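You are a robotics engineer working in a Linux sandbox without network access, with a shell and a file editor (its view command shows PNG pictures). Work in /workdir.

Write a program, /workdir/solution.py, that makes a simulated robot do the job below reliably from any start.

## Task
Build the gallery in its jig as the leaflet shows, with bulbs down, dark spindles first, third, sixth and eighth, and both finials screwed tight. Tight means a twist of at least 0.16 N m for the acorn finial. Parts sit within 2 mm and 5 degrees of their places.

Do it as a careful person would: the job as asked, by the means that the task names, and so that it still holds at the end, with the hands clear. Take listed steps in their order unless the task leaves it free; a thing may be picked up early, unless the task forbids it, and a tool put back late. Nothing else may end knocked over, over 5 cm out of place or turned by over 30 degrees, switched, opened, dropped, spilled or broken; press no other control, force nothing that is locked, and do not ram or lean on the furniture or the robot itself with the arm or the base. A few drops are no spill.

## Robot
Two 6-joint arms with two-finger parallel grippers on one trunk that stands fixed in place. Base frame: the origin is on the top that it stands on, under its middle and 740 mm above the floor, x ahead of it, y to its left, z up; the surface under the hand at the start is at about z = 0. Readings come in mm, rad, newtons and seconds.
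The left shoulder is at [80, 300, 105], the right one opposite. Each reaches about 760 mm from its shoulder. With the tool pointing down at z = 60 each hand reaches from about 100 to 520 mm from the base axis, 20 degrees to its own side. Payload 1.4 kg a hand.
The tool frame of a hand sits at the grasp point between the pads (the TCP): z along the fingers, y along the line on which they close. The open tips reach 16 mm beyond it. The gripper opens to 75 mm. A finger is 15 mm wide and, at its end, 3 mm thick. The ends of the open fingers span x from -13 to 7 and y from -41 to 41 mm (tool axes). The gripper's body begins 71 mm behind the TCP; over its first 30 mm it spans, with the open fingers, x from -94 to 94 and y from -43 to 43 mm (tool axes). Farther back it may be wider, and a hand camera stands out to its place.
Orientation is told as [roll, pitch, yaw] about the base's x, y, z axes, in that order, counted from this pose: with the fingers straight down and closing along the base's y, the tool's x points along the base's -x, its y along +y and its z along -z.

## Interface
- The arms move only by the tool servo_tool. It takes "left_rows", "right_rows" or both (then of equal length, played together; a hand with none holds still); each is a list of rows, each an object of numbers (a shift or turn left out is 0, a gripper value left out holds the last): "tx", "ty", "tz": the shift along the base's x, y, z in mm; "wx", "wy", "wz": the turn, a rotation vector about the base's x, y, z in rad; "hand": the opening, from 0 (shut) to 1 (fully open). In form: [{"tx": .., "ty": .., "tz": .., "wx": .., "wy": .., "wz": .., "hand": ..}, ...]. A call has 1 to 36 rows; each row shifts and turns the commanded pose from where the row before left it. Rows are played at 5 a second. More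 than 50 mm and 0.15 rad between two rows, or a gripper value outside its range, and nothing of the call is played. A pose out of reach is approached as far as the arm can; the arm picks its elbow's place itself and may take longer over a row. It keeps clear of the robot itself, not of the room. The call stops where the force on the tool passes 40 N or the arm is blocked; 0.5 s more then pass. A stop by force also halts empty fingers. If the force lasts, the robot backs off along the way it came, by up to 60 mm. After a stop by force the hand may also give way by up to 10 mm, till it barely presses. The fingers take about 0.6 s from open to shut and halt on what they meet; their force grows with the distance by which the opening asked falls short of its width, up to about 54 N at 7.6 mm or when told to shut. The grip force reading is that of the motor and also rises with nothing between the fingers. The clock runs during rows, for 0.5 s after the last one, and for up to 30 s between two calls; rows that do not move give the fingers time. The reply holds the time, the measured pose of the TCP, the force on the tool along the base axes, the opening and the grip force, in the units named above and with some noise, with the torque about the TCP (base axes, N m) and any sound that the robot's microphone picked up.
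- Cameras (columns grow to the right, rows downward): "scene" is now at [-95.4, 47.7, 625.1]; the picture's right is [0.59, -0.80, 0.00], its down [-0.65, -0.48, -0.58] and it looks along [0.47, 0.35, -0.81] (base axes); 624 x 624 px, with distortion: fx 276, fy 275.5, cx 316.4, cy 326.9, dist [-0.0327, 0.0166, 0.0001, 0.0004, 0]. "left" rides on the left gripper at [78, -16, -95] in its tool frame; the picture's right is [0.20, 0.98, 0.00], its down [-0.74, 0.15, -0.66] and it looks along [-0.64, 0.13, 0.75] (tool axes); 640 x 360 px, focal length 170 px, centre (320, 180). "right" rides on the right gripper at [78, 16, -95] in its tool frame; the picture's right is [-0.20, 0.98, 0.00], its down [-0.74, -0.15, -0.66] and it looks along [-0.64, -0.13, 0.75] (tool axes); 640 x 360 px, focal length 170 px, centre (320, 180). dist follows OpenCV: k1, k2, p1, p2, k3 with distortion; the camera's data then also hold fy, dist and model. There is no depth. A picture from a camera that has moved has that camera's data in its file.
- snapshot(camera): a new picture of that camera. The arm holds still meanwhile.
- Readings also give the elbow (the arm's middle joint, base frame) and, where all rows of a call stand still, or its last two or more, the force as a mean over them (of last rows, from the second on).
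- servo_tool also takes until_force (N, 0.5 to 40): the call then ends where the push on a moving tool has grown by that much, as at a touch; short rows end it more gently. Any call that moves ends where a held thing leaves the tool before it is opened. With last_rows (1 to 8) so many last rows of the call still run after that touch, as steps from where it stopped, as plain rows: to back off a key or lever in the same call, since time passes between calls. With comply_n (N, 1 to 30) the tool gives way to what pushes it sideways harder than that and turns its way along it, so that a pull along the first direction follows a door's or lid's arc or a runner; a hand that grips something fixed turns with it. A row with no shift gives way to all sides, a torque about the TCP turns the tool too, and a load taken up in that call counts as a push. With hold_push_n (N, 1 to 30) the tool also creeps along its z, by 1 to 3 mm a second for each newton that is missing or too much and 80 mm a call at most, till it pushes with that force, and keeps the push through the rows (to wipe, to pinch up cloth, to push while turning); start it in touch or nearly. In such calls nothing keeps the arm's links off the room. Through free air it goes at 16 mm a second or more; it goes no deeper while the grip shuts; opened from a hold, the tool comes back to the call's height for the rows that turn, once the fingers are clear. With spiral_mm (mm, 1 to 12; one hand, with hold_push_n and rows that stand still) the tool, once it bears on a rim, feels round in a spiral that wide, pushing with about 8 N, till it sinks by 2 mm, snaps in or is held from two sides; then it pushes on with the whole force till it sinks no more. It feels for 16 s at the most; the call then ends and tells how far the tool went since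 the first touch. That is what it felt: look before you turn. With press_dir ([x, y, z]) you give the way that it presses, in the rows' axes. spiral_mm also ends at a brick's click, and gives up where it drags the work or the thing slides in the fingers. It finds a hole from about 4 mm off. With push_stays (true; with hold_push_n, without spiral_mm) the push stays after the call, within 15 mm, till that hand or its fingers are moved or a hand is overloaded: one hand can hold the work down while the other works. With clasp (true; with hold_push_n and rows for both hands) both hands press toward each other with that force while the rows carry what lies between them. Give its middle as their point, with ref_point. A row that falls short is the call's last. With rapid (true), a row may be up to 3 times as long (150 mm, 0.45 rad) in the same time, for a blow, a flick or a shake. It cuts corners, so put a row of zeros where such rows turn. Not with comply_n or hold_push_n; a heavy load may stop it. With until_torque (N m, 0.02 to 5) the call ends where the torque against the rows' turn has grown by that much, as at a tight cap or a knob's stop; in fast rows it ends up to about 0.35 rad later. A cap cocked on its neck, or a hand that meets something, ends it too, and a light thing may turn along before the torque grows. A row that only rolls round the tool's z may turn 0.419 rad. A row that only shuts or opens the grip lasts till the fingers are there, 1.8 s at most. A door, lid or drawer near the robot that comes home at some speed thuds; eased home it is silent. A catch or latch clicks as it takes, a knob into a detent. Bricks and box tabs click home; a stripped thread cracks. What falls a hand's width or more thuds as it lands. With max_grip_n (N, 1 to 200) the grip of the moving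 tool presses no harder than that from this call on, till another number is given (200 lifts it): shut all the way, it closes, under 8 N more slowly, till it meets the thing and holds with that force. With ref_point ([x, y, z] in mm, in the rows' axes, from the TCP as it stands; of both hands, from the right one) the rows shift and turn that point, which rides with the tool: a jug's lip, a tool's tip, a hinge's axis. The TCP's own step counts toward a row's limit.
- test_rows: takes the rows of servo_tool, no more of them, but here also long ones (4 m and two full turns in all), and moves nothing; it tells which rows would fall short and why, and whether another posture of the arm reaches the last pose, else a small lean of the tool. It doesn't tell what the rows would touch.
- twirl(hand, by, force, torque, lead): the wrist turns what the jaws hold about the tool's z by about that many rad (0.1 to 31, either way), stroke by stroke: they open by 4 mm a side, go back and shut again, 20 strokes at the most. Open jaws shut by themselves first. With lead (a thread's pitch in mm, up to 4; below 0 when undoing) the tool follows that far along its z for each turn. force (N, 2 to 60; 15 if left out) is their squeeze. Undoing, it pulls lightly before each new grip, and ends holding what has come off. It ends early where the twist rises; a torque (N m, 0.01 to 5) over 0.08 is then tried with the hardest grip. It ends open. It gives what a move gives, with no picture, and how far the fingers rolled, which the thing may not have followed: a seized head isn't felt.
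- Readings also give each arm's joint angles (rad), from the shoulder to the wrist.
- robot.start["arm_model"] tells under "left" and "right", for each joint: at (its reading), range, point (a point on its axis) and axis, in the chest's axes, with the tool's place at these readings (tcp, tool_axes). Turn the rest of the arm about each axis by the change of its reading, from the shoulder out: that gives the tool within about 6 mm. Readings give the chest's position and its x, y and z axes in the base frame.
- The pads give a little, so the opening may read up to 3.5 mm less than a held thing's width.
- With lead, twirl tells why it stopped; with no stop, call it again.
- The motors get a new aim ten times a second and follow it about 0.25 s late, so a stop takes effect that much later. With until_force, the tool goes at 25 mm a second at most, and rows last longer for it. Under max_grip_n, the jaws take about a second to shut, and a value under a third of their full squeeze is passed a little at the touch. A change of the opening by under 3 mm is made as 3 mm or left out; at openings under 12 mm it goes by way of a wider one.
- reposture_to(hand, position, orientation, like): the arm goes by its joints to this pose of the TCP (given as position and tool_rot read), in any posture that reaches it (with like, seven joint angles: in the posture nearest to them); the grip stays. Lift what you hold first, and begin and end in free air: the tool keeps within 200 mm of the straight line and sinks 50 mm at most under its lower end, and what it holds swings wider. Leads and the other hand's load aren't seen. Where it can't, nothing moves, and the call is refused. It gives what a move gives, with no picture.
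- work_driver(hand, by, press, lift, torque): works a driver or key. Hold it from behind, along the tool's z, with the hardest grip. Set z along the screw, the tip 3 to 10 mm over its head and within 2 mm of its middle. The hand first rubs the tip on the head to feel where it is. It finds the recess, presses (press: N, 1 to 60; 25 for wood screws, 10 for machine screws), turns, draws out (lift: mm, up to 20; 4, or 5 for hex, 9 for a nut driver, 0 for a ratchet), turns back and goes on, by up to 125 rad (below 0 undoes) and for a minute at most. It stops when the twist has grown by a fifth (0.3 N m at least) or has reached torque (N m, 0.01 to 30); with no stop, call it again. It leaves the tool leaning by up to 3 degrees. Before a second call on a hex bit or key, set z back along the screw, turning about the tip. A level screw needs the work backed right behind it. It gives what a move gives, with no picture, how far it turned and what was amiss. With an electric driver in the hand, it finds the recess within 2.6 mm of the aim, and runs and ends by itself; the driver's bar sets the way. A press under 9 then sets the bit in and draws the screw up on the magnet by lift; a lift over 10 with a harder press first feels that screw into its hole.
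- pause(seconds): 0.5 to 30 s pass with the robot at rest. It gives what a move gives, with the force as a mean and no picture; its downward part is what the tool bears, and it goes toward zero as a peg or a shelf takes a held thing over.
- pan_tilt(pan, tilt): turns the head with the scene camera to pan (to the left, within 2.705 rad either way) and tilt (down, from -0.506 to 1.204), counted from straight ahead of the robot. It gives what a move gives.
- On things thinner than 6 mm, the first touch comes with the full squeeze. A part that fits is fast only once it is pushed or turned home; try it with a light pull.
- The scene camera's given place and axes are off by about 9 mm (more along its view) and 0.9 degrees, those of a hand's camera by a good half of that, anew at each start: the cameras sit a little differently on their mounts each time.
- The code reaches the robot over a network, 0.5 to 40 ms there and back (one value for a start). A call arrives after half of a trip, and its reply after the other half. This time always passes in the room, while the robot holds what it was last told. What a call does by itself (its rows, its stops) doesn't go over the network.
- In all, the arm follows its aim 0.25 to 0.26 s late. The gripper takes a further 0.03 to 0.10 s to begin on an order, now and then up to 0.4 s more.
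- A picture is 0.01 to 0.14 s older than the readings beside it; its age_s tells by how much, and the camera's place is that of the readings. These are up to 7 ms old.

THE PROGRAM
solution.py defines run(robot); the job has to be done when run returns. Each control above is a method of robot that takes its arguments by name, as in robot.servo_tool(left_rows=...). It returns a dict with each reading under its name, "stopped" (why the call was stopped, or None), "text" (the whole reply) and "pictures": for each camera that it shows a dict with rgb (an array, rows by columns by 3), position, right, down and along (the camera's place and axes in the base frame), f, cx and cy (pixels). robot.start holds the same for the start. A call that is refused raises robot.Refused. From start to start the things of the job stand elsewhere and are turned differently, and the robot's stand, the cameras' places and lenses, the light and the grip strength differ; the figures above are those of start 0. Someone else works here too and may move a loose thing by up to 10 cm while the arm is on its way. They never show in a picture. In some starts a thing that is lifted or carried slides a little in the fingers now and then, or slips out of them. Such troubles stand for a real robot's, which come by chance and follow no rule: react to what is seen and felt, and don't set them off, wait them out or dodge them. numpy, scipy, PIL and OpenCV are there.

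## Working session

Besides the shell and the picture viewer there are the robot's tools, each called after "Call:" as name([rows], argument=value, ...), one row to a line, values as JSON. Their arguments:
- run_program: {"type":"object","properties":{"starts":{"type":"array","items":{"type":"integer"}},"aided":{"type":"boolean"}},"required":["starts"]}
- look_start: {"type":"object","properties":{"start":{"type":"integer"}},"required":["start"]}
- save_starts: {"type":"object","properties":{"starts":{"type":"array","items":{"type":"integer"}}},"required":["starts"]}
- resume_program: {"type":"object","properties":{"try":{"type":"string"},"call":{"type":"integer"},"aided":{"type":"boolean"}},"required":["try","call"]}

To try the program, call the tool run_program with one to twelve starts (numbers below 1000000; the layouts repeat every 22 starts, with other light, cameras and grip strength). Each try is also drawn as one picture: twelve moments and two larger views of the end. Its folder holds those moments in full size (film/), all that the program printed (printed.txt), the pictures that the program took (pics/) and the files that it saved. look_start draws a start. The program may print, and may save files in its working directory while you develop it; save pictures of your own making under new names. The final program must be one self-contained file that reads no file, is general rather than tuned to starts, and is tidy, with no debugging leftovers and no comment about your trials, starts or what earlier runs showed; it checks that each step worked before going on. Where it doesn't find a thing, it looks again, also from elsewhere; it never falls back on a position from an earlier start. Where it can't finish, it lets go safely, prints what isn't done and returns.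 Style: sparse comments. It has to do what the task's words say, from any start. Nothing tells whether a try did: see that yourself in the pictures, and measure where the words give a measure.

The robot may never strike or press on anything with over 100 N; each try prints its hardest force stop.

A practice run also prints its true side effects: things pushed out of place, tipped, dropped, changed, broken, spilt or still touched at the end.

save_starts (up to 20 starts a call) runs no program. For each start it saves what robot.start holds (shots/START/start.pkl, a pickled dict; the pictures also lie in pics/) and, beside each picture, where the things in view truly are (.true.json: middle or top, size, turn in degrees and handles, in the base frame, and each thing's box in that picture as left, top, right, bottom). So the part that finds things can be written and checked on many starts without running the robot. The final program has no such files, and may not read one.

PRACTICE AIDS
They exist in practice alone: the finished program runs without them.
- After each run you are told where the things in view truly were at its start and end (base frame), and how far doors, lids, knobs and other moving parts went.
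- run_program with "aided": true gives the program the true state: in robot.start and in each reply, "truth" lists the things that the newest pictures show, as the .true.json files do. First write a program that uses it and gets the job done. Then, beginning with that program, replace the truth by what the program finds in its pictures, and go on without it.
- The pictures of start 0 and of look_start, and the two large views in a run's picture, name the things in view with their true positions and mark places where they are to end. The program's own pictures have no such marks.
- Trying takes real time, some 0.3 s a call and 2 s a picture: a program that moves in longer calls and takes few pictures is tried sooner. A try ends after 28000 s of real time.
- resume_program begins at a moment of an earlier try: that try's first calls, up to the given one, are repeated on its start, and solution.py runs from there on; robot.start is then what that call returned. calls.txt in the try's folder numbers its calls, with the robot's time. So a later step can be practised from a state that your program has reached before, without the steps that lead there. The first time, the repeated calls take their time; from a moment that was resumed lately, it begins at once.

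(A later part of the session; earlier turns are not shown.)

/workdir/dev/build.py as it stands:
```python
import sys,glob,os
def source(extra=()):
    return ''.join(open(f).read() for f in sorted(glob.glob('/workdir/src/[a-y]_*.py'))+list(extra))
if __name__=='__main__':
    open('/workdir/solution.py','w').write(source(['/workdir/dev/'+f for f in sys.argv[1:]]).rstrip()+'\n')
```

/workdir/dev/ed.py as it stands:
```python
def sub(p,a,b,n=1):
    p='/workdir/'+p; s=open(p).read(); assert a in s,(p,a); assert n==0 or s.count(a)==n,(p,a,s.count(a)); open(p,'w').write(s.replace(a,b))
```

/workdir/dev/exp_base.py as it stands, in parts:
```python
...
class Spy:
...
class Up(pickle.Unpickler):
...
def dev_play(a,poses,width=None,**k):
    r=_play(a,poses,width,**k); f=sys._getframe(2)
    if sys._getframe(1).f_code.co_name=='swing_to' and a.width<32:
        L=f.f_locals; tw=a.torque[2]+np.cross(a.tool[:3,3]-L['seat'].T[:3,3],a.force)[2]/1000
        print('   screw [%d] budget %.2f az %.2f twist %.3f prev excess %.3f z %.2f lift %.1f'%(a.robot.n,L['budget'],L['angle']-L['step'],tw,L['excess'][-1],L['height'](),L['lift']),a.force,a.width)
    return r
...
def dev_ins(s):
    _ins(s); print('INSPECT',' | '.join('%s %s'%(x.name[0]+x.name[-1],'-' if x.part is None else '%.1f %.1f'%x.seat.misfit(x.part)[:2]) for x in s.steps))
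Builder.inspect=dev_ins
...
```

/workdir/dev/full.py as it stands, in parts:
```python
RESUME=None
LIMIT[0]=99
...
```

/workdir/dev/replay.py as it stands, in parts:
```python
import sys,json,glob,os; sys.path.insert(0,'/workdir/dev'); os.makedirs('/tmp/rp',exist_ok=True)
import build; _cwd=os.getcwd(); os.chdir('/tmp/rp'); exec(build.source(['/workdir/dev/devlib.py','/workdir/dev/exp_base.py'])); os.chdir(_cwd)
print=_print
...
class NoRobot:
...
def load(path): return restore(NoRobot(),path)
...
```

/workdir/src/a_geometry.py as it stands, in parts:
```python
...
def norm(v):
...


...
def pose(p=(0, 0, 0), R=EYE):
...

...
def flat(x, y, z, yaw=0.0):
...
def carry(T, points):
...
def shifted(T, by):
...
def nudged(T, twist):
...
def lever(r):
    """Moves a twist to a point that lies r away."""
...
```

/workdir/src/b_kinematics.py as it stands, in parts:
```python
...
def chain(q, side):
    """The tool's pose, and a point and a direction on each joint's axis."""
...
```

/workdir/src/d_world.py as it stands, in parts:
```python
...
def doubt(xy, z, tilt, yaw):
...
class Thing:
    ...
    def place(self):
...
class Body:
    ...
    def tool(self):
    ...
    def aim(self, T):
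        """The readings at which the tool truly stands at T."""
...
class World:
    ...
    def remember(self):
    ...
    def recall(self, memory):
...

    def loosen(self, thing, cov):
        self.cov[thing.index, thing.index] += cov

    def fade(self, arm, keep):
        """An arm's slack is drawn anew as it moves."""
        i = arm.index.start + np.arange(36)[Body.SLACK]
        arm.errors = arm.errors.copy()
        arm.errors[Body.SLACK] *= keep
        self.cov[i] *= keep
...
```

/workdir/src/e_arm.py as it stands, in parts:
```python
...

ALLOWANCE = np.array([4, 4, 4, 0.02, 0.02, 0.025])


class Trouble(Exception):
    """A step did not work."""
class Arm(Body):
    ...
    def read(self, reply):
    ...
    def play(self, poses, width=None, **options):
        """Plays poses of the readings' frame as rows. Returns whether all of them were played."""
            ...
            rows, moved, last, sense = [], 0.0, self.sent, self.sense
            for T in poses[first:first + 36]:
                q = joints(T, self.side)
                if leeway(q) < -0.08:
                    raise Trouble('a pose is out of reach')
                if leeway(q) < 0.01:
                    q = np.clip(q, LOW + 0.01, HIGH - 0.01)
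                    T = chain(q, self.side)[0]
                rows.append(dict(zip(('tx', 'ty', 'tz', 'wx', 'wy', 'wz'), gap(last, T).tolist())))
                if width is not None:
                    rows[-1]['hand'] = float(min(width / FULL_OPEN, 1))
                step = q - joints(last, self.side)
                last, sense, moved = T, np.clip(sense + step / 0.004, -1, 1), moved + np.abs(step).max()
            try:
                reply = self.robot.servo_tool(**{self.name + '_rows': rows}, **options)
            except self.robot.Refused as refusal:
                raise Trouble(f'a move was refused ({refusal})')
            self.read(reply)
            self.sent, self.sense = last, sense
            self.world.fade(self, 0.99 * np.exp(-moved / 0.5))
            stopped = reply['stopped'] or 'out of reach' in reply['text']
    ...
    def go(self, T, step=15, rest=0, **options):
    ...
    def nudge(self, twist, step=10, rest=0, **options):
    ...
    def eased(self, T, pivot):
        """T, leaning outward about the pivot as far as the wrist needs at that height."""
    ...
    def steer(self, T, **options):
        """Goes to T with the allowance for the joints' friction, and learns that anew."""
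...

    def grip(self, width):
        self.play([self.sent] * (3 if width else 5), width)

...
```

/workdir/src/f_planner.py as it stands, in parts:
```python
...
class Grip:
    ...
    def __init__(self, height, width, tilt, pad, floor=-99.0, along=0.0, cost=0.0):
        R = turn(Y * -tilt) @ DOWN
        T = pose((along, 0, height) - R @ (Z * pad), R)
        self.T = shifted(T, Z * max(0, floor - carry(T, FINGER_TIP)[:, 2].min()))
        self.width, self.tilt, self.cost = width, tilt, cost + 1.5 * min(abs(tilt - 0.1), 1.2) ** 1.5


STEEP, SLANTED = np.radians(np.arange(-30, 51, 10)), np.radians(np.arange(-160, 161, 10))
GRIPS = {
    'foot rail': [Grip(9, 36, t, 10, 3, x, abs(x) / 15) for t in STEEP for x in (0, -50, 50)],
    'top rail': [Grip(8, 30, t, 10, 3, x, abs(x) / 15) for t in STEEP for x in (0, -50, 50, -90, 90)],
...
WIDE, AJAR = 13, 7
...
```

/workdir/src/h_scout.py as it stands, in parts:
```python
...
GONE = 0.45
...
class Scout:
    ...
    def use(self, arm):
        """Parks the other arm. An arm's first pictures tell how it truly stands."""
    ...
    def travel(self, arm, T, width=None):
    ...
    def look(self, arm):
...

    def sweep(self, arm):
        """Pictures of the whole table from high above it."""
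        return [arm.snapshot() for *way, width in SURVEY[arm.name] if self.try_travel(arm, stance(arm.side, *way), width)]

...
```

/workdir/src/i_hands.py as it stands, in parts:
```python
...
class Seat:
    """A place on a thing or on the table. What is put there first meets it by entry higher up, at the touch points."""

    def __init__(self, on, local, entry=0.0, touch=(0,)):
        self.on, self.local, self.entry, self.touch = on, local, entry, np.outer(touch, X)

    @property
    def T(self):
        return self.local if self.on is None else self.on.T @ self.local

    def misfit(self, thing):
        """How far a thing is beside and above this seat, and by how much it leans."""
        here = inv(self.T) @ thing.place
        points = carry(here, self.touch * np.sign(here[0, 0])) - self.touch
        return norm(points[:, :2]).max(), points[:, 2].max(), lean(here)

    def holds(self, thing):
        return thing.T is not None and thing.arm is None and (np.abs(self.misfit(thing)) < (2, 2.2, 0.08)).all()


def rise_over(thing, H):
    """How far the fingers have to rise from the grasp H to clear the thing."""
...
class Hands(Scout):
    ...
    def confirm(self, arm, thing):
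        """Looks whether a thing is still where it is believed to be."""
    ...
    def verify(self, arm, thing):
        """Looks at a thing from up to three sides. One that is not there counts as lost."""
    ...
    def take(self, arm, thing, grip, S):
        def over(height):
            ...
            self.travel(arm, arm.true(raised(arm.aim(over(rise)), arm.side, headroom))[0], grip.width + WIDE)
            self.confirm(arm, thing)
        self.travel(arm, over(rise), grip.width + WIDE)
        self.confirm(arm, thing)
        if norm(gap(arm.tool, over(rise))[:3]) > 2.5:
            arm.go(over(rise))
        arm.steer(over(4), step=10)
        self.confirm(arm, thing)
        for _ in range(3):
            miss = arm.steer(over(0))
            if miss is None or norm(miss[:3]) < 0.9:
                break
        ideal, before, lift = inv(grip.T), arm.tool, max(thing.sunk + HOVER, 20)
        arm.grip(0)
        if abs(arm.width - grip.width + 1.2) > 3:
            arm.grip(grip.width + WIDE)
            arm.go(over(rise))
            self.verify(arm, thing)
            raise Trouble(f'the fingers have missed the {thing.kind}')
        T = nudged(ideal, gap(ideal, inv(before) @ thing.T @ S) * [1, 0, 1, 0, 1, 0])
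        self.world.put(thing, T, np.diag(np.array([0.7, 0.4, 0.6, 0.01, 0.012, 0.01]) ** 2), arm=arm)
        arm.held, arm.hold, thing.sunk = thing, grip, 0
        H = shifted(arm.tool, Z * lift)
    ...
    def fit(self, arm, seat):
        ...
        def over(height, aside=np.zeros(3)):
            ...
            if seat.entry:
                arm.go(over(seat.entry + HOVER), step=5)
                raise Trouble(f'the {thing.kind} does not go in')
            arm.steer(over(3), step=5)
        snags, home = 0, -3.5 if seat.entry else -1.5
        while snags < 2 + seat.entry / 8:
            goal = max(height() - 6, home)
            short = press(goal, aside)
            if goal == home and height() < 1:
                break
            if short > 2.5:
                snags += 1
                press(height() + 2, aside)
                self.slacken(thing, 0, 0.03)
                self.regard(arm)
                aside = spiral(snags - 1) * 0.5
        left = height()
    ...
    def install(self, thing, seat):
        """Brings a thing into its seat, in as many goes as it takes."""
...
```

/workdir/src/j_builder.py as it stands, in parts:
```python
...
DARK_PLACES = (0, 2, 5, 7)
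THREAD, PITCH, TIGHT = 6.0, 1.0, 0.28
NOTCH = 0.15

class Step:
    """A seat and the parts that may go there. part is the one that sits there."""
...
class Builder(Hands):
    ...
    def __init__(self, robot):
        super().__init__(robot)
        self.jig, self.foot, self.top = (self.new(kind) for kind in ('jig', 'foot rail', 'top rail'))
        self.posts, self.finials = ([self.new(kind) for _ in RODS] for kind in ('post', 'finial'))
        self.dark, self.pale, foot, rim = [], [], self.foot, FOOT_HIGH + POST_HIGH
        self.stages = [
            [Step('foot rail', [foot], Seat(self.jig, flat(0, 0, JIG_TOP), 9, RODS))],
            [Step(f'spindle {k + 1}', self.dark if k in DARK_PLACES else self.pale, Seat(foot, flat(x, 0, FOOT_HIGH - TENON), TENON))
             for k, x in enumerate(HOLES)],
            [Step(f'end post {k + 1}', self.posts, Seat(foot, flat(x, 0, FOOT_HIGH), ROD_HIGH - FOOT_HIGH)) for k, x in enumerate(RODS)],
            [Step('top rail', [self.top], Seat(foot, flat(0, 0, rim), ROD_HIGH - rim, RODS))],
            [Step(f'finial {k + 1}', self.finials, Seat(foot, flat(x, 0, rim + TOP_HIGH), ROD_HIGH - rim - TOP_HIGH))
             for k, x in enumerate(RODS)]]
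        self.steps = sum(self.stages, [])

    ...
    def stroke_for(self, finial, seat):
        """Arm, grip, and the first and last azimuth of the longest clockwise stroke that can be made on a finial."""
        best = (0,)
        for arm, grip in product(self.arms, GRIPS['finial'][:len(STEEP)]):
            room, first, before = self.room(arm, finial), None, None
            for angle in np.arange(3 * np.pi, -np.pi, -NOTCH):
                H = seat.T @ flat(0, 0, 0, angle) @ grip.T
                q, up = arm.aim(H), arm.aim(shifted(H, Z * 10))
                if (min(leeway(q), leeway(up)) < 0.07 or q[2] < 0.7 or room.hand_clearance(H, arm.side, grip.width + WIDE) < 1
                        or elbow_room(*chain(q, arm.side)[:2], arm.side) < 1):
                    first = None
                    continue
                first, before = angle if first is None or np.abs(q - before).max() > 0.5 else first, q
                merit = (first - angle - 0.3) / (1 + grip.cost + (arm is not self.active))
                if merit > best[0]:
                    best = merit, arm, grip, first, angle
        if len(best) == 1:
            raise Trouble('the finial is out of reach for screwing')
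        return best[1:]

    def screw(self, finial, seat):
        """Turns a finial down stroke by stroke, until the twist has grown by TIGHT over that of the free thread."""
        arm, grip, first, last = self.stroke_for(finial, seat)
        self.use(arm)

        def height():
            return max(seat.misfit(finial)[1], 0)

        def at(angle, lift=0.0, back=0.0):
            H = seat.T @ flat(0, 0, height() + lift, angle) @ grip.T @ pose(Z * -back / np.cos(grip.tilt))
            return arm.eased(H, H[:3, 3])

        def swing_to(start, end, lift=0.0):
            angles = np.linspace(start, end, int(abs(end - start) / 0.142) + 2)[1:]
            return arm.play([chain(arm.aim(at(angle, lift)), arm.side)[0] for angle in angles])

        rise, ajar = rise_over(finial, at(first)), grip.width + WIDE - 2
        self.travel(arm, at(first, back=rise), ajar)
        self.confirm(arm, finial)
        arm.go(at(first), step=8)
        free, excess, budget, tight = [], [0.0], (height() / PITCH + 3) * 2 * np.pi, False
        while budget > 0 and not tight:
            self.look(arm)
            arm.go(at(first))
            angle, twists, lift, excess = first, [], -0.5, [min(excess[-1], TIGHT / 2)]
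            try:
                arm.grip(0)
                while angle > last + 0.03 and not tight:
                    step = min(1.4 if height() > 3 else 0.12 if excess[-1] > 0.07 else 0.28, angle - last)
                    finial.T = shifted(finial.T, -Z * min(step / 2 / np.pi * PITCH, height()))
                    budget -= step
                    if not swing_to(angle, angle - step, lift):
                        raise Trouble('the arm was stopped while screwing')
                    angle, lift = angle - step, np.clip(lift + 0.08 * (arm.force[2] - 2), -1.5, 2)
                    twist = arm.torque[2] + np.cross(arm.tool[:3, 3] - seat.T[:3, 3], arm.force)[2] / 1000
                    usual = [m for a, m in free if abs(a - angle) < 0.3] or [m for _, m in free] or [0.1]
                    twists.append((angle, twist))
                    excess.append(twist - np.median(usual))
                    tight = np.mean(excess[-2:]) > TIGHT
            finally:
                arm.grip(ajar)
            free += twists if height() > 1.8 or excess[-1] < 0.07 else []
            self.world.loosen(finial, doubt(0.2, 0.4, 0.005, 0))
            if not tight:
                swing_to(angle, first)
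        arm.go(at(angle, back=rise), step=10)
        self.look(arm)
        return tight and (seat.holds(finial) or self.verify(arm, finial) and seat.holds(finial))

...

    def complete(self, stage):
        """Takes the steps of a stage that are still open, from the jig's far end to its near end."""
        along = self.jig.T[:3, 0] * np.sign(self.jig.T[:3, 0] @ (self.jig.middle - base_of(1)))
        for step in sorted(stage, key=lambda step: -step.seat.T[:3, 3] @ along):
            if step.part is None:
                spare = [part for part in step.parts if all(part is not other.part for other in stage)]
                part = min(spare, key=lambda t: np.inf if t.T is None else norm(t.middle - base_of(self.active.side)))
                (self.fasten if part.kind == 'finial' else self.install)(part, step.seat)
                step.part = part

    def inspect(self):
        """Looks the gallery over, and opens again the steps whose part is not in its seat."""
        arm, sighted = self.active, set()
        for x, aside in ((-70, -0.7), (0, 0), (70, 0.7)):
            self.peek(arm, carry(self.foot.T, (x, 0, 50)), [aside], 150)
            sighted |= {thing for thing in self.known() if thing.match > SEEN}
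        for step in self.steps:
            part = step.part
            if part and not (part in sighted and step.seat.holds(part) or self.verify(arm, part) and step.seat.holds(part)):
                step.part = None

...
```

```bash
cd /workdir; cat > /tmp/t4.py <<'E'
exec(open('/workdir/dev/replay.py').read())
for run in sys.argv[1:]:
    ks=sorted(int(f[-6:-3]) for f in glob.glob(f'/workdir/runs/{run}/st*.pk')); out=[]
    for k in ks[60:]:
        u=Up(open(f'/workdir/runs/{run}/st{k:03d}.pk','rb')); u.spy=Spy(NoRobot()); n,(J,*_)=u.load()
        if J.top.T is None or J.top.on is None: continue
        s=J.stages[3][0].seat; m=s.misfit(J.top); 
        fs=[ '%.1f'%min((x.seat.misfit(f) for x in J.stages[4]),key=lambda m:m[0])[1] for f in J.finials if f.T is not None and f.on is not None]
        out.append('%d:%.1f/%.1f[%s]f%.1f'%(k,m[0],m[1],','.join(fs),J.foot.T[2,3]-J.jig.T[2,3]-26))
    print(run,' '.join(out[::3]))
E
python /tmp/t4.py 030_start55 030_start45 030_start48 030_start60 030_start61 029_start46
```

```text
030_start55 79:0.0/0.0[]f-0.2 82:0.5/0.7[]f-0.2 85:0.4/-0.3[6.0]f-0.1 88:0.6/0.1[6.7]f-0.2 91:1.2/0.2[5.4]f-0.2 94:1.4/0.2[4.6]f-0.2 97:1.5/0.1[3.7]f-0.2 100:1.6/0.0[2.7]f-0.3 103:1.7/0.0[1.8]f-0.3 106:1.6/0.2[0.6]f-0.3 109:1.6/0.2[0.6]f-0.3 112:1.6/0.1[0.6]f-0.3 115:1.6/0.2[0.6]f-0.2 118:1.6/0.2[0.6]f-0.2 121:1.6/0.2[0.6]f-0.2 124:1.6/0.2[0.6,6.0]f-0.2 127:1.6/0.2[0.9,7.3]f-0.2 130:1.5/0.3[0.9,6.4]f-0.2 133:1.5/0.3[0.9,5.4]f-0.2 136:1.5/0.3[0.9,4.3]f-0.2 139:1.5/0.3[0.9,3.1]f-0.2 142:1.5/0.2[0.9,1.2]f-0.2
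030_start45 89:0.0/0.0[]f0.1 92:0.7/2.1[]f0.1 95:0.7/2.1[6.7]f0.1 98:1.0/1.4[6.4]f0.1 101:1.1/1.5[5.9]f0.1 104:1.2/1.5[5.2]f0.1 107:1.3/1.6[4.5]f0.1 110:1.4/1.7[3.7]f0.1 113:1.4/1.8[3.0]f0.1 116:1.4/1.8[2.4]f0.1 119:1.4/1.8[1.5]f0.1 122:1.4/1.7[1.1]f0.1 125:1.2/1.6[0.5]f0.1 128:0.8/1.1[0.5]f0.1 131:0.5/0.7[0.4,7.1]f0.1 134:0.5/0.7[0.4,5.1]f0.1 137:0.6/0.7[0.4,3.4]f0.1 140:0.6/0.7[0.4,1.5]f0.1 143:0.6/0.7[0.4,0.8]f0.1
030_start48 93:0.0/0.0[]f-0.0 96:0.9/1.4[]f-0.0 99:0.9/0.6[6.0]f-0.0 102:0.6/0.8[6.0]f-0.0 105:0.7/0.7[4.4]f-0.0 108:0.8/0.6[2.6]f-0.0 111:0.8/0.5[1.1]f-0.0 114:0.8/0.5[0.3]f-0.0 117:0.6/-0.1[0.4,7.4]f-0.0 120:0.6/-0.1[0.4,5.9]f-0.0 123:0.6/-0.1[0.4,4.0]f-0.0 126:0.6/-0.1[0.4,2.1]f-0.0 129:0.6/-0.1[0.4,1.0]f-0.0
030_start60 77:0.0/0.0[]f0.1 80:1.0/0.1[]f0.1 83:0.9/-0.9[6.8]f0.1 86:0.6/-0.5[6.1]f0.1 89:0.5/-0.2[5.0]f0.1 92:0.5/0.1[4.2]f0.1 95:0.5/0.4[3.4]f0.1 98:0.6/0.6[2.5]f0.1 101:0.6/0.2[0.3]f0.1 104:0.6/0.2[0.4]f0.1 107:0.7/0.2[0.5,6.0]f0.0 110:0.6/0.2[0.5,7.1]f0.0 113:0.6/0.2[0.6,6.1]f0.0 116:0.5/0.2[0.7,5.3]f0.0 119:0.5/0.2[0.7,4.6]f0.1 122:0.5/0.2[0.8,3.7]f0.1 125:0.5/0.2[0.8,2.7]f0.1 128:0.5/0.2[0.8,2.1]f0.1
030_start61 80:0.0/0.0[]f-0.2 83:0.6/-0.7[]f-0.2 86:0.9/-0.9[7.0]f-0.2 89:0.9/-0.9[6.8]f-0.2 92:0.9/-0.9[6.0]f-0.2 95:0.9/-0.9[5.0]f-0.2 98:0.9/-0.9[4.0]f-0.2 101:0.9/-0.9[3.1]f-0.2 104:0.9/-0.9[1.9]f-0.2 107:0.9/-0.9[0.9]f-0.2 110:1.1/-0.5[0.2]f-0.1 113:1.1/-0.5[0.1,6.0]f-0.1 116:0.7/-0.6[-0.1,6.5]f-0.2 119:0.8/-0.6[-0.1,4.6]f-0.2 122:0.8/-0.6[-0.1,2.4]f-0.2 125:0.8/-0.6[-0.1,0.6]f-0.2 128:0.7/-0.6[-0.0,0.9]f-0.2
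029_start46 82:0.0/0.0[]f-0.3 85:1.5/0.7[]f-0.3 88:0.9/0.4[6.0]f-0.3 91:0.9/0.4[7.4]f-0.3 94:0.9/0.4[6.4]f-0.3 97:0.9/0.4[5.4]f-0.3 100:1.0/0.4[4.5]f-0.3 103:1.0/0.4[3.6]f-0.3 106:1.0/0.4[2.6]f-0.3 109:1.0/0.4[1.8]f-0.3 112:1.2/-0.4[1.2]f-0.3 115:1.2/-0.4[1.2]f-0.3 118:0.9/-0.0[1.1]f-0.3 121:0.9/0.1[1.2]f-0.3 124:0.8/0.1[1.2]f-0.3 127:0.6/0.5[1.1,6.0]f-0.3 130:0.5/0.6[1.0,7.1]f-0.3 133:0.5/0.6[1.0,5.4]f-0.3 136:0.5/0.6[1.1,4.0]f-0.4 139:0.5/0.6[1.1,2.5]f-0.4 142:0.4/0.6[1.0,1.6]f-0.4 145:0.4/0.6[1.0,1.5]f-0.4 148:0.4/0.5[1.0,1.6]f-0.4
```

```bash
cd /workdir; cat > /tmp/t5.py <<'E'
import glob,re
for d in sorted(glob.glob('/workdir/runs/0[23]*')):
    try: L=open(d+'/log.txt').read().split('\n')
    except: continue
    b=[];pr=[]
    for l in L:
        if l.startswith('PLAN'): pr=[]
        if l.startswith('    press'): pr.append(l)
        if l.startswith('LETGO finial'): lg=l[13:]
        if l.startswith('STROKE'): b=[]
        m=re.match(r'   screw \[\d+\] budget (\S+) az \S+ twist (\S+) prev excess \S+ z (\S+)',l)
        if m: b.append([float(x) for x in m.groups()])
        if l.startswith('CHECKPOINT finial') and b: print(d[-11:],'turns %.2f'%((b[0][0]+1.4-b[-1][0])/6.283),'z0',b[0][2],'z1',b[-1][2],lg,len(pr))
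E
python /tmp/t5.py; d=runs/030_start55; sed -n '325,385p' $d/log.txt | cut -c1-150 | grep -v "^  look" 
```

```text
027_start47 turns 6.50 z0 6.16 z1 0.0 left -0.3 [0.14 0.25 0.  ] match 0.83 4
027_start47 turns 6.52 z0 6.09 z1 0.0 left -0.3 [0.45 0.43 0.  ] match 0.88 3
029_start46 turns 6.42 z0 7.45 z1 1.24 left 0.7 [0.16 1.74 0.  ] match 0.72 5
029_start46 turns 6.48 z0 7.49 z1 2.71 left 0.5 [0.16 1.78 0.01] match 0.89 4
029_start51 turns 6.47 z0 6.16 z1 1.31 left 0.1 [0.33 0.27 0.01] match 0.91 4
029_start51 turns 6.49 z0 7.47 z1 1.84 left -0.3 [0.2  1.8  0.01] match 0.81 13
030_start45 turns 6.52 z0 6.39 z1 0.43 left -0.1 [0.26 0.7  0.01] match 0.92 3
030_start45 turns 6.52 z0 6.87 z1 1.2 left 0.4 [0.19 1.28 0.01] match 0.82 3
030_start48 turns 6.44 z0 6.43 z1 1.14 left 0.1 [0.1  0.73 0.01] match 0.97 4
030_start48 turns 6.44 z0 6.92 z1 1.0 left 0.1 [0.2  1.4  0.01] match 0.87 3
030_start55 turns 6.48 z0 6.9 z1 1.8 left 0.8 [0.64 1.71 0.01] match 0.91 5
030_start55 turns 6.75 z0 7.57 z1 3.13 left -0.3 [0.23 1.85 0.01] match 0.90 19
030_start60 turns 6.49 z0 6.67 z1 1.94 left -0.5 [0.15 0.85 0.01] match 0.94 3
030_start60 turns 6.52 z0 7.2 z1 2.14 left 0.1 [0.49 1.32 0.  ] match 0.79 9
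030_start61 turns 6.51 z0 7.01 z1 0.61 left -0.6 [0.07 0.99 0.01] match 0.89 4
030_start61 turns 6.52 z0 6.96 z1 0.7 left 0.0 [0.13 1.28 0.01] match 0.87 3
    press [647] to z 146.5 miss [  1.2   1.7   0.6 -13.1 -10.4 -10.6] F [1. 0. 9.] w 26.7
    press [651] to z 146.2 miss [  0.2   1.8   2.  -13.6 -11.2  -9.5] F [-4. -0. 19.] w 26.7
    press [659] to z 146.7 miss [-1.6  2.3  2.1 -5.1 -2.6 -1.7] F [-2. -1. 18.] w 26.7
    press [663] to z 146.2 miss [  0.6   2.    2.5  -8.7 -11.4  -5.3] F [-3. -1. 17.] w 26.7
    press [667] to z 146.1 miss [  0.1   1.9   2.4 -13.  -13.3  -4.9] F [-2.  0. 19.] w 26.7
    press [671] to z 146.2 miss [  1.6   1.2   0.9 -12.1  -9.5  -8.7] F [ 0. -0.  9.] w 26.7
    press [675] to z 146.1 miss [ 0.2  1.8  2.3 -8.  -6.3 -5.6] F [-2. -2. 16.] w 26.7
Trying again: the finial does not go in.
    press [687] to z 145.9 miss [ -1.3   2.8   1.2  -3.2   0.5 -11.9] F [-0.  1. 10.] w 26.7
    press [693] to z 146.3 miss [ -0.6   2.1   0.5 -15.7  -2.5  -0. ] F [-2. -2.  8.] w 26.7
    press [698] to z 146.0 miss [  0.9   1.1   0.9 -17.4 -12.3  -9.3] F [-1. -0. 11.] w 26.7
    press [702] to z 146.4 miss [ 0.2  1.9  0.4 -8.9 -2.5 -8.3] F [ 0. -0.  6.] w 26.7
    press [703] to z 143.9 miss [-0.4  1.7  1.1 -9.9 -7.3 -7.6] F [-2. -1. 12.] w 26.7
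    press [704] to z 142.9 miss [  1.2   2.1   1.8  -8.8 -11.9  -5.7] F [-3. -2. 12.] w 26.7
    press [705] to z 147.6 miss [  0.9   2.3  -0.6 -10.8  -6.6  -6.4] F [-2. -1.  2.] w 26.7
LETGO finial left -0.3 [0.23 1.85 0.01] match 0.90
STROKE left tilt 0 span 3.30
   screw [717] budget 65.37 az 6.67 twist 0.062 prev excess 0.000 z 7.57 lift -0.5 [-3.2 -1.1 -0.3] 26.4
   screw [718] budget 63.97 az 5.27 twist 0.041 prev excess -0.038 z 7.35 lift -0.7 [-2.2  0.7 -0.4] 26.4
   screw [719] budget 63.47 az 4.77 twist 0.059 prev excess -0.059 z 7.27 lift -0.9 [ 3.2 -1.3  4.7] 26.4
   screw [725] budget 62.07 az 6.67 twist 0.081 prev excess -0.041 z 7.45 lift -0.5 [-1.3 -0.7 -0.2] 26.7
   screw [726] budget 60.67 az 5.27 twist 0.096 prev excess 0.020 z 7.23 lift -0.7 [ 3.5 -1.2  0.7] 26.7
   screw [727] budget 60.17 az 4.77 twist 0.048 prev excess 0.055 z 7.15 lift -0.8 [ 2.3 -0.4  2.5] 26.7
   screw [733] budget 58.77 az 6.67 twist 0.092 prev excess -0.011 z 7.19 lift -0.5 [-1.5 -0.1  0.7] 26.7
   screw [734] budget 57.37 az 5.27 twist 0.045 prev excess 0.020 z 6.96 lift -0.6 [ 3.5 -1.2  2.8] 26.7
   screw [735] budget 56.87 az 4.77 twist 0.047 prev excess -0.023 z 6.88 lift -0.5 [ 3.1 -1.2  4.7] 26.7
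   screw [741] budget 55.47 az 6.67 twist 0.092 prev excess -0.006 z 6.73 lift -0.5 [-1.7  0.1 -0.4] 26.7
   screw [742] budget 54.07 az 5.27 twist 0.067 prev excess 0.011 z 6.51 lift -0.7 [ 3.  -0.8  3.6] 26.4
   screw [743] budget 53.57 az 4.77 twist 0.093 prev excess 0.022 z 6.43 lift -0.6 [-2.5 -1.1  0.6] 26.4
   screw [749] budget 52.17 az 6.67 twist 0.104 prev excess 0.045 z 6.33 lift -0.5 [-2.5 -0.5 -0.4] 26.4
   screw [750] budget 50.77 az 5.27 twist 0.037 prev excess 0.018 z 6.11 lift -0.7 [ 2.6 -1.   2.6] 26.4
   screw [751] budget 50.27 az 4.77 twist 0.068 prev excess -0.019 z 6.03 lift -0.6 [ 1.9 -0.7  4.2] 26.4
   screw [757] budget 48.87 az 6.67 twist 0.061 prev excess 0.015 z 6.11 lift -0.5 [-0.4  0.7  0.2] 26.1
   screw [758] budget 47.47 az 5.27 twist 0.101 prev excess -0.031 z 5.89 lift -0.6 [-1.6 -0.4  0.9] 26.1
   screw [759] budget 46.97 az 4.77 twist 0.050 prev excess 0.056 z 5.81 lift -0.7 [-0.3 -1.2  6.2] 26.1
   screw [765] budget 45.57 az 6.67 twist 0.071 prev excess -0.009 z 5.70 lift -0.5 [-0.8 -1.5  0.5] 26.4
   screw [766] budget 44.17 az 5.27 twist 0.076 prev excess -0.016 z 5.48 lift -0.6 [ 3.2 -1.1  2.8] 26.4
   screw [767] budget 43.67 az 4.77 twist 0.051 prev excess 0.020 z 5.40 lift -0.6 [-1.2 -1.   1.6] 26.4
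   screw [773] budget 42.27 az 6.67 twist 0.073 prev excess -0.003 z 5.45 lift -0.5 [-2.3  0.1  0.5] 27.0
   screw [774] budget 40.87 az 5.27 twist 0.046 prev excess -0.008 z 5.22 lift -0.6 [ 3.1 -0.8  5.3] 27.0
```

```bash
cd /workdir; cat > /tmp/e1.py <<'E'
exec(open('/workdir/dev/ed.py').read())
sub('src/e_arm.py',"""                rows.append(dict(zip(('tx', 'ty', 'tz', 'wx', 'wy', 'wz'), gap(last, T).tolist())))
""","""                twist = np.round(gap(last, T) * GRAIN) / GRAIN
                rows.append(dict(zip(('tx', 'ty', 'tz', 'wx', 'wy', 'wz'), twist.tolist())))
""")
sub('src/e_arm.py',"last, sense, moved = T, np.clip","last, sense, moved = nudged(last, twist), np.clip")
sub('src/e_arm.py',"ALLOWANCE = np.array([4, 4, 4, 0.02, 0.02, 0.025])\n","ALLOWANCE = np.array([4, 4, 4, 0.02, 0.02, 0.025])\nGRAIN = np.repeat([10, 10000], 3)  # the robot's steps to a mm and to a rad\n")
sub('src/d_world.py',"""    def loosen(self, thing, cov):
        self.cov[thing.index, thing.index] += cov
""","""    def loosen(self, thing, cov):
        \"\"\"Allows for a thing having moved, with all that sits on it.\"\"\"
        J = np.zeros((len(self.cov), 6))
        for other in self.things:
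            if thing in other.pile:
                J[other.index] = lever(other.T[:3, 3] - thing.T[:3, 3])
        self.cov += J @ cov @ J.T
""")
sub('src/d_world.py',"""    @property
    def base(self):
        return self if self.on is None else self.on.base
""","""    @property
    def pile(self):
        \"\"\"This thing and those under it.\"\"\"
        return [self] + ([] if self.on is None else self.on.pile)

    @property
    def base(self):
        return self.pile[-1]
""")
sub('src/i_hands.py',"""        return thing.T is not None and thing.arm is None and (np.abs(self.misfit(thing)) < (2, 2.2, 0.08)).all()
""","""        known = thing.T is not None and (self.on is None or self.on.T is not None)
        return known and thing.arm is None and (np.abs(self.misfit(thing)) < (3.5, 2.5, 0.08)).all()
""")
sub('src/i_hands.py',"if goal == home and height() < 1:","if (goal == home or snags) and height() < 1 + min(snags, 3):")
sub('src/h_scout.py',"""    def sweep(self, arm):""","""    def glance(self, arm, thing):
        \"\"\"Whether a thing is seen in its place. The same view over again is not learnt from.\"\"\"
        memory = self.world.remember()
        self.look(arm)
        there = thing.match > GONE
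        self.world.recall(memory)
        return there

    def sweep(self, arm):""")
p='/workdir/src/j_builder.py'; s=open(p).read()
a=s.index('    def screw(self'); b=s.index('    def complete(self')
s=s[:a]+'''    def screw(self, finial, seat):
        """Turns a finial down stroke by stroke, until the twist has grown by TIGHT over that of the free thread."""
        arm, grip, first, last = self.stroke_for(finial, seat)
        self.use(arm)

        def at(angle, lift=0.0, back=0.0):
            H = seat.T @ flat(0, 0, SKIM + lift, angle) @ grip.T @ pose(Z * -back / np.cos(grip.tilt))
            return arm.eased(H, H[:3, 3])

        def swing_to(start, end, lift):
            angles = np.linspace(start, end, int(abs(end - start) / 0.142) + 2)[1:]
            if not arm.play([chain(arm.aim(at(angle, lift)), arm.side)[0] for angle in angles]):
                raise Trouble('the arm was stopped while screwing')

        rise, ajar = rise_over(finial, at(first)), grip.width + WIDE - 2
        self.travel(arm, at(first, back=rise), ajar)
        self.confirm(arm, finial)
        arm.go(at(first, 3), step=8)
        self.look(arm)
        height, free, excess, tight = np.clip(seat.misfit(finial)[1], 0, THREAD), [], [0.0], False
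        try:
            while height > -3 * PITCH and not tight:
                arm.settle(at(first))
                arm.grip(0)
                if not grip.feels(arm.width):
                    raise Trouble('the fingers have missed the finial')
                angle, twists, lift, excess = first, [], -0.5, [min(excess[-1], TIGHT / 2)]
                while angle > last + 0.03 and not tight:
                    step = min(1.4 if height > 2 else 0.12 if excess[-1] > 0.07 else 0.28, angle - last)
                    swing_to(angle, angle - step, lift)
                    drop = step / 2 / np.pi * PITCH
                    finial.T = shifted(finial.T, -Z * np.clip(seat.misfit(finial)[1], 0, drop))
                    angle, height, lift = angle - step, height - drop, np.clip(lift + 0.08 * (arm.force[2] - 2), -1.5, 2)
                    twist = arm.torque[2] + np.cross(arm.tool[:3, 3] - seat.T[:3, 3], arm.force)[2] / 1000
                    usual = [m for a, m in free if abs(a - angle) < 0.3] or [m for _, m in free] or [0.1]
                    twists.append((angle, twist))
                    excess.append(twist - np.median(usual))
                    tight = np.mean(excess[-2:]) > TIGHT
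                free += twists if height > 1 or excess[-1] < 0.07 else []
                if not tight:
                    arm.grip(ajar)
                    swing_to(angle, first, 3)
                    if not self.glance(arm, seat.on):
                        raise Trouble('the gallery has shifted')
        finally:
            arm.grip(ajar)
            arm.nudge(arm.tool[:3, 2] * -rise / np.cos(grip.tilt))
            self.world.loosen(self.jig, doubt(1, 0, 0, 0.005))
            self.world.loosen(finial, doubt(0.2, 1 if tight else 4, 0.005, 0))
        self.look(arm)
        return tight and (height < 1.5 or self.verify(arm, finial) and seat.holds(finial))

    def fasten(self, finial, seat):
        perch = Seat(seat.on, seat.local @ pose(Z * THREAD), seat.entry - THREAD)
        for _ in range(5):
            self.world.loosen(seat.on, doubt(0.7, 0.2, 0.002, 0.004))
            if finial.on is not seat.on:
                self.install(finial, perch)
            try:
                if self.screw(finial, seat):
                    return
            except Trouble as trouble:
                print(f'Trying again: {trouble}.')
        raise Trouble('a finial does not get tight')

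'''+s[b:]
open(p,'w').write(s)
sub('src/j_builder.py',"THREAD, PITCH, TIGHT = 6.0, 1.0, 0.28\nNOTCH = 0.15","THREAD, PITCH, TIGHT = 6.4, 1.0, 0.28\nNOTCH, SKIM = 0.15, 2.5")
sub('src/j_builder.py',"""            [Step(f'finial {k + 1}', self.finials, Seat(foot, flat(x, 0, rim + TOP_HIGH), ROD_HIGH - rim - TOP_HIGH))
""","""            [Step(f'finial {k + 1}', self.finials, Seat(self.top, flat(x, 0, TOP_HIGH), ROD_HIGH - rim - TOP_HIGH))
""")
sub('src/j_builder.py',"H = seat.T @ flat(0, 0, 0, angle) @ grip.T\n","H = seat.T @ flat(0, 0, SKIM, angle) @ grip.T\n")
sub('src/i_hands.py',"""        for _ in range(3):
            miss = arm.steer(over(0))
            if miss is None or norm(miss[:3]) < 0.9:
                break
""","""        arm.settle(over(0))
""")
sub('src/i_hands.py',"if abs(arm.width - grip.width + 1.2) > 3:","if not grip.feels(arm.width):")
sub('src/f_planner.py',"""cost + 1.5 * min(abs(tilt - 0.1), 1.2) ** 1.5
""","""cost + 1.5 * min(abs(tilt - 0.1), 1.2) ** 1.5

    def feels(self, opening):
        \"\"\"Whether shut fingers read as they do with this grip.\"\"\"
        return abs(opening + 1.2 - self.width) < 3
""")
sub('src/e_arm.py',"""    def grip(self, width):""","""    def settle(self, T):
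        for _ in range(3):
            miss = self.steer(T)
            if miss is None or norm(miss[:3]) < 0.9:
                break

    def grip(self, width):""")
sub('dev/exp_base.py',"""budget %.2f az %.2f twist %.3f prev excess %.3f z %.2f lift %.1f'%(a.robot.n,L['budget'],L['angle']-L['step'],tw,L['excess'][-1],L['height'](),L['lift']),a.force,a.width)""","""az %.2f twist %.3f prev excess %.3f z %.2f lift %.1f'%(a.robot.n,L['angle']-L['step'],tw,L['excess'][-1],L['height'],L['lift']),a.force,a.width,'tips %.1f'%(carry(inv(L['seat'].T)@a.tool,FINGER_TIP)[:,2].min()))""")
sub('dev/exp_base.py',"""'%.1f %.1f'%x.seat.misfit(x.part)[:2])""","""'%.1f %.1f'%x.seat.misfit(x.part)[:2])""")
E
python /tmp/e1.py; cat dev/mock.py
```

```text
import sys,json,glob; sys.path.insert(0,'/workdir/dev')
def layout(st):
    T={}
    for k in (st%22,st%22+22):
      for f in glob.glob(f'/workdir/shots/{k}/pics/*.true.json'):
        J=json.load(open(f))
        for t in (J if isinstance(J,list) else J['things']):
            if 'yaw' in t: T[(t['name'],round(t['centre'][0]/30),round(t['centre'][1]/30))]=t
    return list(T.values())
class Mock:
    class Refused(Exception): pass
    def __init__(s,st):
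        d=pickle.load(open(f'/workdir/shots/{st}/start.pkl','rb')); s.truth=layout(st); s.t=0; s.w={'left':75.,'right':75.}; s.T={}; s.stop=0; s.mz=0
        for h in s.w:
            r,p,y=d[h+'_tool_rot']; s.T[h]=pose(d[h+'_position'],turn(Z*y)@turn(Y*p)@turn(X*r)@DOWN)
        s.start=s.reply(); s.start['pictures']=d['pictures']
    def reply(s):
        from scipy.spatial.transform import Rotation as Ro
        r=dict(stopped=None,text='',time=s.t,truth=s.truth)
        for h in s.w:
            r.update({h+'_position':s.T[h][:3,3].tolist(),h+'_tool_rot':Ro.from_matrix(s.T[h][:3,:3]@DOWN).as_euler('xyz').tolist(),h+'_grip_width':s.w[h],h+'_ft_force':[0,0,0],h+'_wrist_torque':[0,0,max(0,s.mz-6*2*np.pi)*.8],h+'_grasp_force':0})
        return r
    def servo_tool(s,left_rows=None,right_rows=None,**k):
        for h,rows in(('left',left_rows),('right',right_rows)):
            for r in rows or []:
                d=np.array([r.get(x,0) for x in('tx','ty','tz','wx','wy','wz')]); assert norm(d[:3])<=50 and (norm(d[3:])<=.15 or k.get('rapid')),d
                s.T[h]=nudged(s.T[h],d); s.t+=.2; q=joints(s.T[h],1 if h=='left' else -1)
                if leeway(q)<-.02: print('MOCK out of reach',h,q)
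                if 'hand' in r: s.w[h]=r['hand']*75 if r['hand']>0 else s.stop
                if s.w[h]==s.stop: s.mz-=d[5]
        s.t+=.5; return s.reply()
def mockify():
    Arm.snapshot=lambda a: None
    def study(s,v):
        NL[0]+=1
        for t in s.world.things: t.match=t.share=1
    Scout.study=study; take=Hands.take; screw=Builder.screw; lose=Thing.lose
    def tk(s,arm,thing,grip,*a,**k): s.robot._r.stop=grip.width-1; return take(s,arm,thing,grip,*a,**k)
    def sc(s,*a): s.robot._r.mz=0; return screw(s,*a)
    def ls(t): t.was=t.place; lose(t)
    def loc(s,t):
        T=t.was
        if t.kind=='finial' and lean(T)>1: T=flat(*t.last_seen[:2],level(s.known(),t.last_seen[None])[0],heading(T[:3,2]))@RESTS['finial'][2]
        s.world.put(t,T,doubt(1,1,.01,.01))
    Hands.take=tk; Builder.screw=sc; Thing.lose=ls; Scout.locate=loc
def mock_job(st,turn_by=0):
    m=Mock(st); J=Builder(Spy(m)); w=J.world; L,R=J.arms; L.ready=R.ready=True
    for a in J.arms: a.follow([raised(a.q,a.side,40)])
    R.follow([joints(stance(-1,*PARK['right']),-1)])
    seen=[]
    def add(kind,T,**k):
        if any(kind==a and norm(b-T[:3,3])<20 for a,b in seen): return
        seen.append((kind,T[:3,3])); t=next((o for o in w.owners if isinstance(o,Thing) and o.kind==kind and o.T is None),None) or J.new(kind); w.put(t,T,doubt(1,1,.01,.01),**k); return t
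    for kind,T,n in from_truth(m.truth):
        if kind!='spindle': add(kind,T)
    pass
    for t in m.truth:
        if t['tilt']>3:
            kind='post' if 'post' in t['name'] else 'finial'; x,y,z=t['centre']; out=heading(np.array([x-60,y-300]))
            yaw=np.radians(LYING.get((st%22,round(x/100)),np.degrees(out)))+turn_by
            add(kind,flat(x,y,0,yaw)@RESTS[kind][1+(t['tilt']>100)] if t['tilt']>60 else flat(x,y,z,yaw)@spin(Y*np.radians(t['tilt']))@pose(-14*Z))
        if 'leaflet' in t['name']: add('leaflet',flat(*t['centre'][:2],0,np.radians(t['yaw']))@pose(-29*Y))
    if st%22==2: add('finial',flat(536,428,9))
    if not get(J,'leaflet'): add('leaflet',flat(J.jig.T[0,3]+260,J.jig.T[1,3],0,-np.pi/2))
    sp=[t for t in m.truth if 'spindle' in t['name']]; P=np.array([t['centre'] for t in sp]); pass
    if not get(J,'stand'): add('stand',flat(P[:,0].min()+100,P[:,1].min(),0))
    for t in sp:
        o=add('spindle',flat(*t['centre'][:2],12),on=get(J,'stand')[0])
        if o: o.sunk=9; (J.dark if 'dark' in t['name'] else J.pale).append(o)
    return J
LYING={(0,4):-21,(1,3):90,(2,6):-25,(2,3):99,(7,4):-9,(7,3):86,(7,1):100}
if __name__=='__main__':
    import os; os.makedirs('/tmp/mock',exist_ok=True); os.chdir('/tmp/mock')
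    exec(open('/workdir/solution.py').read()); mockify()
    def save(*a): pass
    def print(*a,**k):
        if not str(a[0]).startswith(('   ','LETGO')): _print(*a,flush=True)
    for st in sys.argv[1:]:
        print('=====',st); J=mock_job(int(st)); print([len(x) for x in (J.dark,J.pale,J.posts,J.finials)])
        try: J.build()
        except Exception as e:
            import traceback; _print(traceback.format_exc()[-600:])
        print('time %.0f'%J.robot.t,'calls',J.robot.n,'looks',NL[0]); NL[0]=0
```

```bash
cd /workdir; cat > /tmp/e1.py <<'E'
exec(open('/workdir/dev/ed.py').read())
sub('src/j_builder.py',"""        height, free, excess, tight = np.clip(seat.misfit(finial)[1], 0, THREAD), [], [0.0], False
""","""        angle, height, free, excess, tight = first, np.clip(seat.misfit(finial)[1], 0, THREAD), [], [0.0], False
""")
sub('src/j_builder.py',"angle, twists, lift, excess = first, [], -0.5, [min(excess[-1], TIGHT / 2)]","twists, lift, excess = [], -0.5, [min(excess[-1], TIGHT / 2)]")
sub('src/j_builder.py',"""                    swing_to(angle, first, 3)
""","""                    angle = swing_to(angle, first, 3)
""")
sub('src/j_builder.py',"""                raise Trouble('the arm was stopped while screwing')
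""","""                raise Trouble('the arm was stopped while screwing')
            return end
""")
sub('src/j_builder.py',"""                    swing_to(angle, angle - step, lift)
                    drop = step / 2 / np.pi * PITCH
""","""                    angle, drop = swing_to(angle, angle - step, lift), step / 2 / np.pi * PITCH
""")
sub('src/j_builder.py',"angle, height, lift = angle - step, height - drop, np.clip","height, lift = height - drop, np.clip")
sub('src/j_builder.py',"""            arm.nudge(arm.tool[:3, 2] * -rise / np.cos(grip.tilt))
""","""            arm.go(at(angle, back=rise), step=10)
""")
sub('src/j_builder.py',"""    def inspect(self):
        \"\"\"Looks the gallery over, and opens again the steps whose part is not in its seat.\"\"\"
""","""    def inspect(self):
        \"\"\"Looks the gallery over, and opens again the steps whose part is not in its seat on the foot rail.\"\"\"
""")
sub('src/j_builder.py',"""        for step in self.steps:
            part = step.part""","""        for step in self.steps[1:]:
            part = step.part""")
E
python /tmp/e1.py; python dev/build.py devlib.py exp_base.py full.py; timeout 500 python dev/mock.py 0 5 2>&1 | tail -30
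```

```text
INSPECT fl 0.0 0.0 | s1 0.0 0.0 | s2 0.0 0.0 | s3 0.0 0.0 | s4 0.0 0.0 | s5 0.0 0.0 | s6 0.0 0.0 | s7 0.0 0.0 | s8 0.0 0.0 | e1 0.0 0.0 | e2 0.0 0.0 | tl - | f1 - | f2 -
PLAN top rail [301. 618.  17.] lean 0 left tilt 0 cost 0.0 z [ 0.  0. -1.] yz 0.00 direct 0.0s
PLAN finial [353. 769.  25.] lean 0 left tilt 30 cost 0.4 z [ 0.31  0.39 -0.87] yz 0.00 direct 0.0s
STROKE left tilt 0 span 4.05
PLAN finial [430. 756.  14.] lean 90 left tilt -100 cost 4.5 z [ 0.25  0.18 -0.95] yz -0.26 STOP [ 18. 659.  14.] [1. 0. 0.] 2.1s
PLAN finial [ 35. 659.  12.] lean 109 left tilt 70 cost 2.8 z [-0.64  0.   -0.77] yz 0.00 direct 0.2s
STROKE left tilt 0 span 3.30
INSPECT fl 0.0 0.0 | s1 0.0 0.0 | s2 0.0 0.0 | s3 0.0 0.0 | s4 0.0 0.0 | s5 0.0 0.0 | s6 0.0 0.0 | s7 0.0 0.0 | s8 0.0 0.0 | e1 0.0 0.0 | e2 0.0 0.0 | tl 0.0 0.0 | f1 0.0 0.3 | f2 0.0 0.3
time 802 calls 536 looks 107
===== 5
[4, 4, 2, 2]
PLAN foot rail [235. 550.  62.] lean 0 left tilt 0 cost 0.0 z [ 0.  0. -1.] yz 0.00 direct 0.0s
PLAN spindle [127.  81.  51.] lean 0 left tilt 20 cost 0.2 z [ 0.09 -0.33 -0.94] yz 0.00 direct 0.1s
PLAN spindle [128.   6.  51.] lean 0 left tilt 10 cost 0.0 z [ 0.04 -0.17 -0.98] yz 0.00 direct 0.1s
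PLAN spindle [182.  82.  51.] lean 0 left tilt 10 cost 0.0 z [ 0.09 -0.15 -0.98] yz 0.00 direct 0.2s
PLAN spindle [183.   7.  51.] lean 0 left tilt 10 cost 0.0 z [ 0.09 -0.15 -0.98] yz 0.00 direct 0.2s
PLAN spindle [238.   8.  51.] lean 0 left tilt 10 cost 0.0 z [ 0.09 -0.15 -0.98] yz 0.00 direct 0.2s
PLAN spindle [237.  83.  51.] lean 0 left tilt 10 cost 0.0 z [ 0.12 -0.12 -0.98] yz 0.00 direct 0.2s
PLAN spindle [293.   9.  51.] lean 0 left tilt 20 cost 0.2 z [ 0.24 -0.24 -0.94] yz 0.00 direct 0.2s
PLAN spindle [292.  84.  51.] lean 0 left tilt 20 cost 0.2 z [ 0.24 -0.24 -0.94] yz 0.00 direct 0.2s
PLAN post [150. 739.  39.] lean 0 left tilt 20 cost 0.2 z [ 0.04  0.34 -0.94] yz 0.00 direct 0.2s
PLAN post [213. 781.  39.] lean 0 left tilt 30 cost 0.4 z [ 0.13  0.48 -0.87] yz 0.00 direct 0.1s
INSPECT fl 0.0 0.0 | s1 0.0 0.0 | s2 0.0 0.0 | s3 0.0 0.0 | s4 0.0 0.0 | s5 0.0 0.0 | s6 0.0 0.0 | s7 0.0 0.0 | s8 0.0 0.0 | e1 0.0 0.0 | e2 0.0 0.0 | tl - | f1 - | f2 -
PLAN top rail [294. 628.  17.] lean 0 left tilt 0 cost 0.0 z [ 0.  0. -1.] yz 0.00 direct 0.0s
PLAN finial [300. 747.  25.] lean 0 left tilt 30 cost 0.4 z [ 0.26  0.43 -0.87] yz 0.00 direct 0.1s
STROKE left tilt 0 span 4.05
PLAN finial [389. 771.  25.] lean 0 left tilt 30 cost 0.4 z [ 0.33  0.37 -0.87] yz 0.00 direct 0.0s
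STROKE left tilt 0 span 3.30
INSPECT fl 0.0 0.0 | s1 0.0 0.0 | s2 0.0 0.0 | s3 0.0 0.0 | s4 0.0 0.0 | s5 0.0 0.0 | s6 0.0 0.0 | s7 0.0 0.0 | s8 0.0 0.0 | e1 0.0 0.0 | e2 0.0 0.0 | tl 0.0 0.0 | f1 0.0 0.3 | f2 0.0 0.3
time 778 calls 522 looks 103
```

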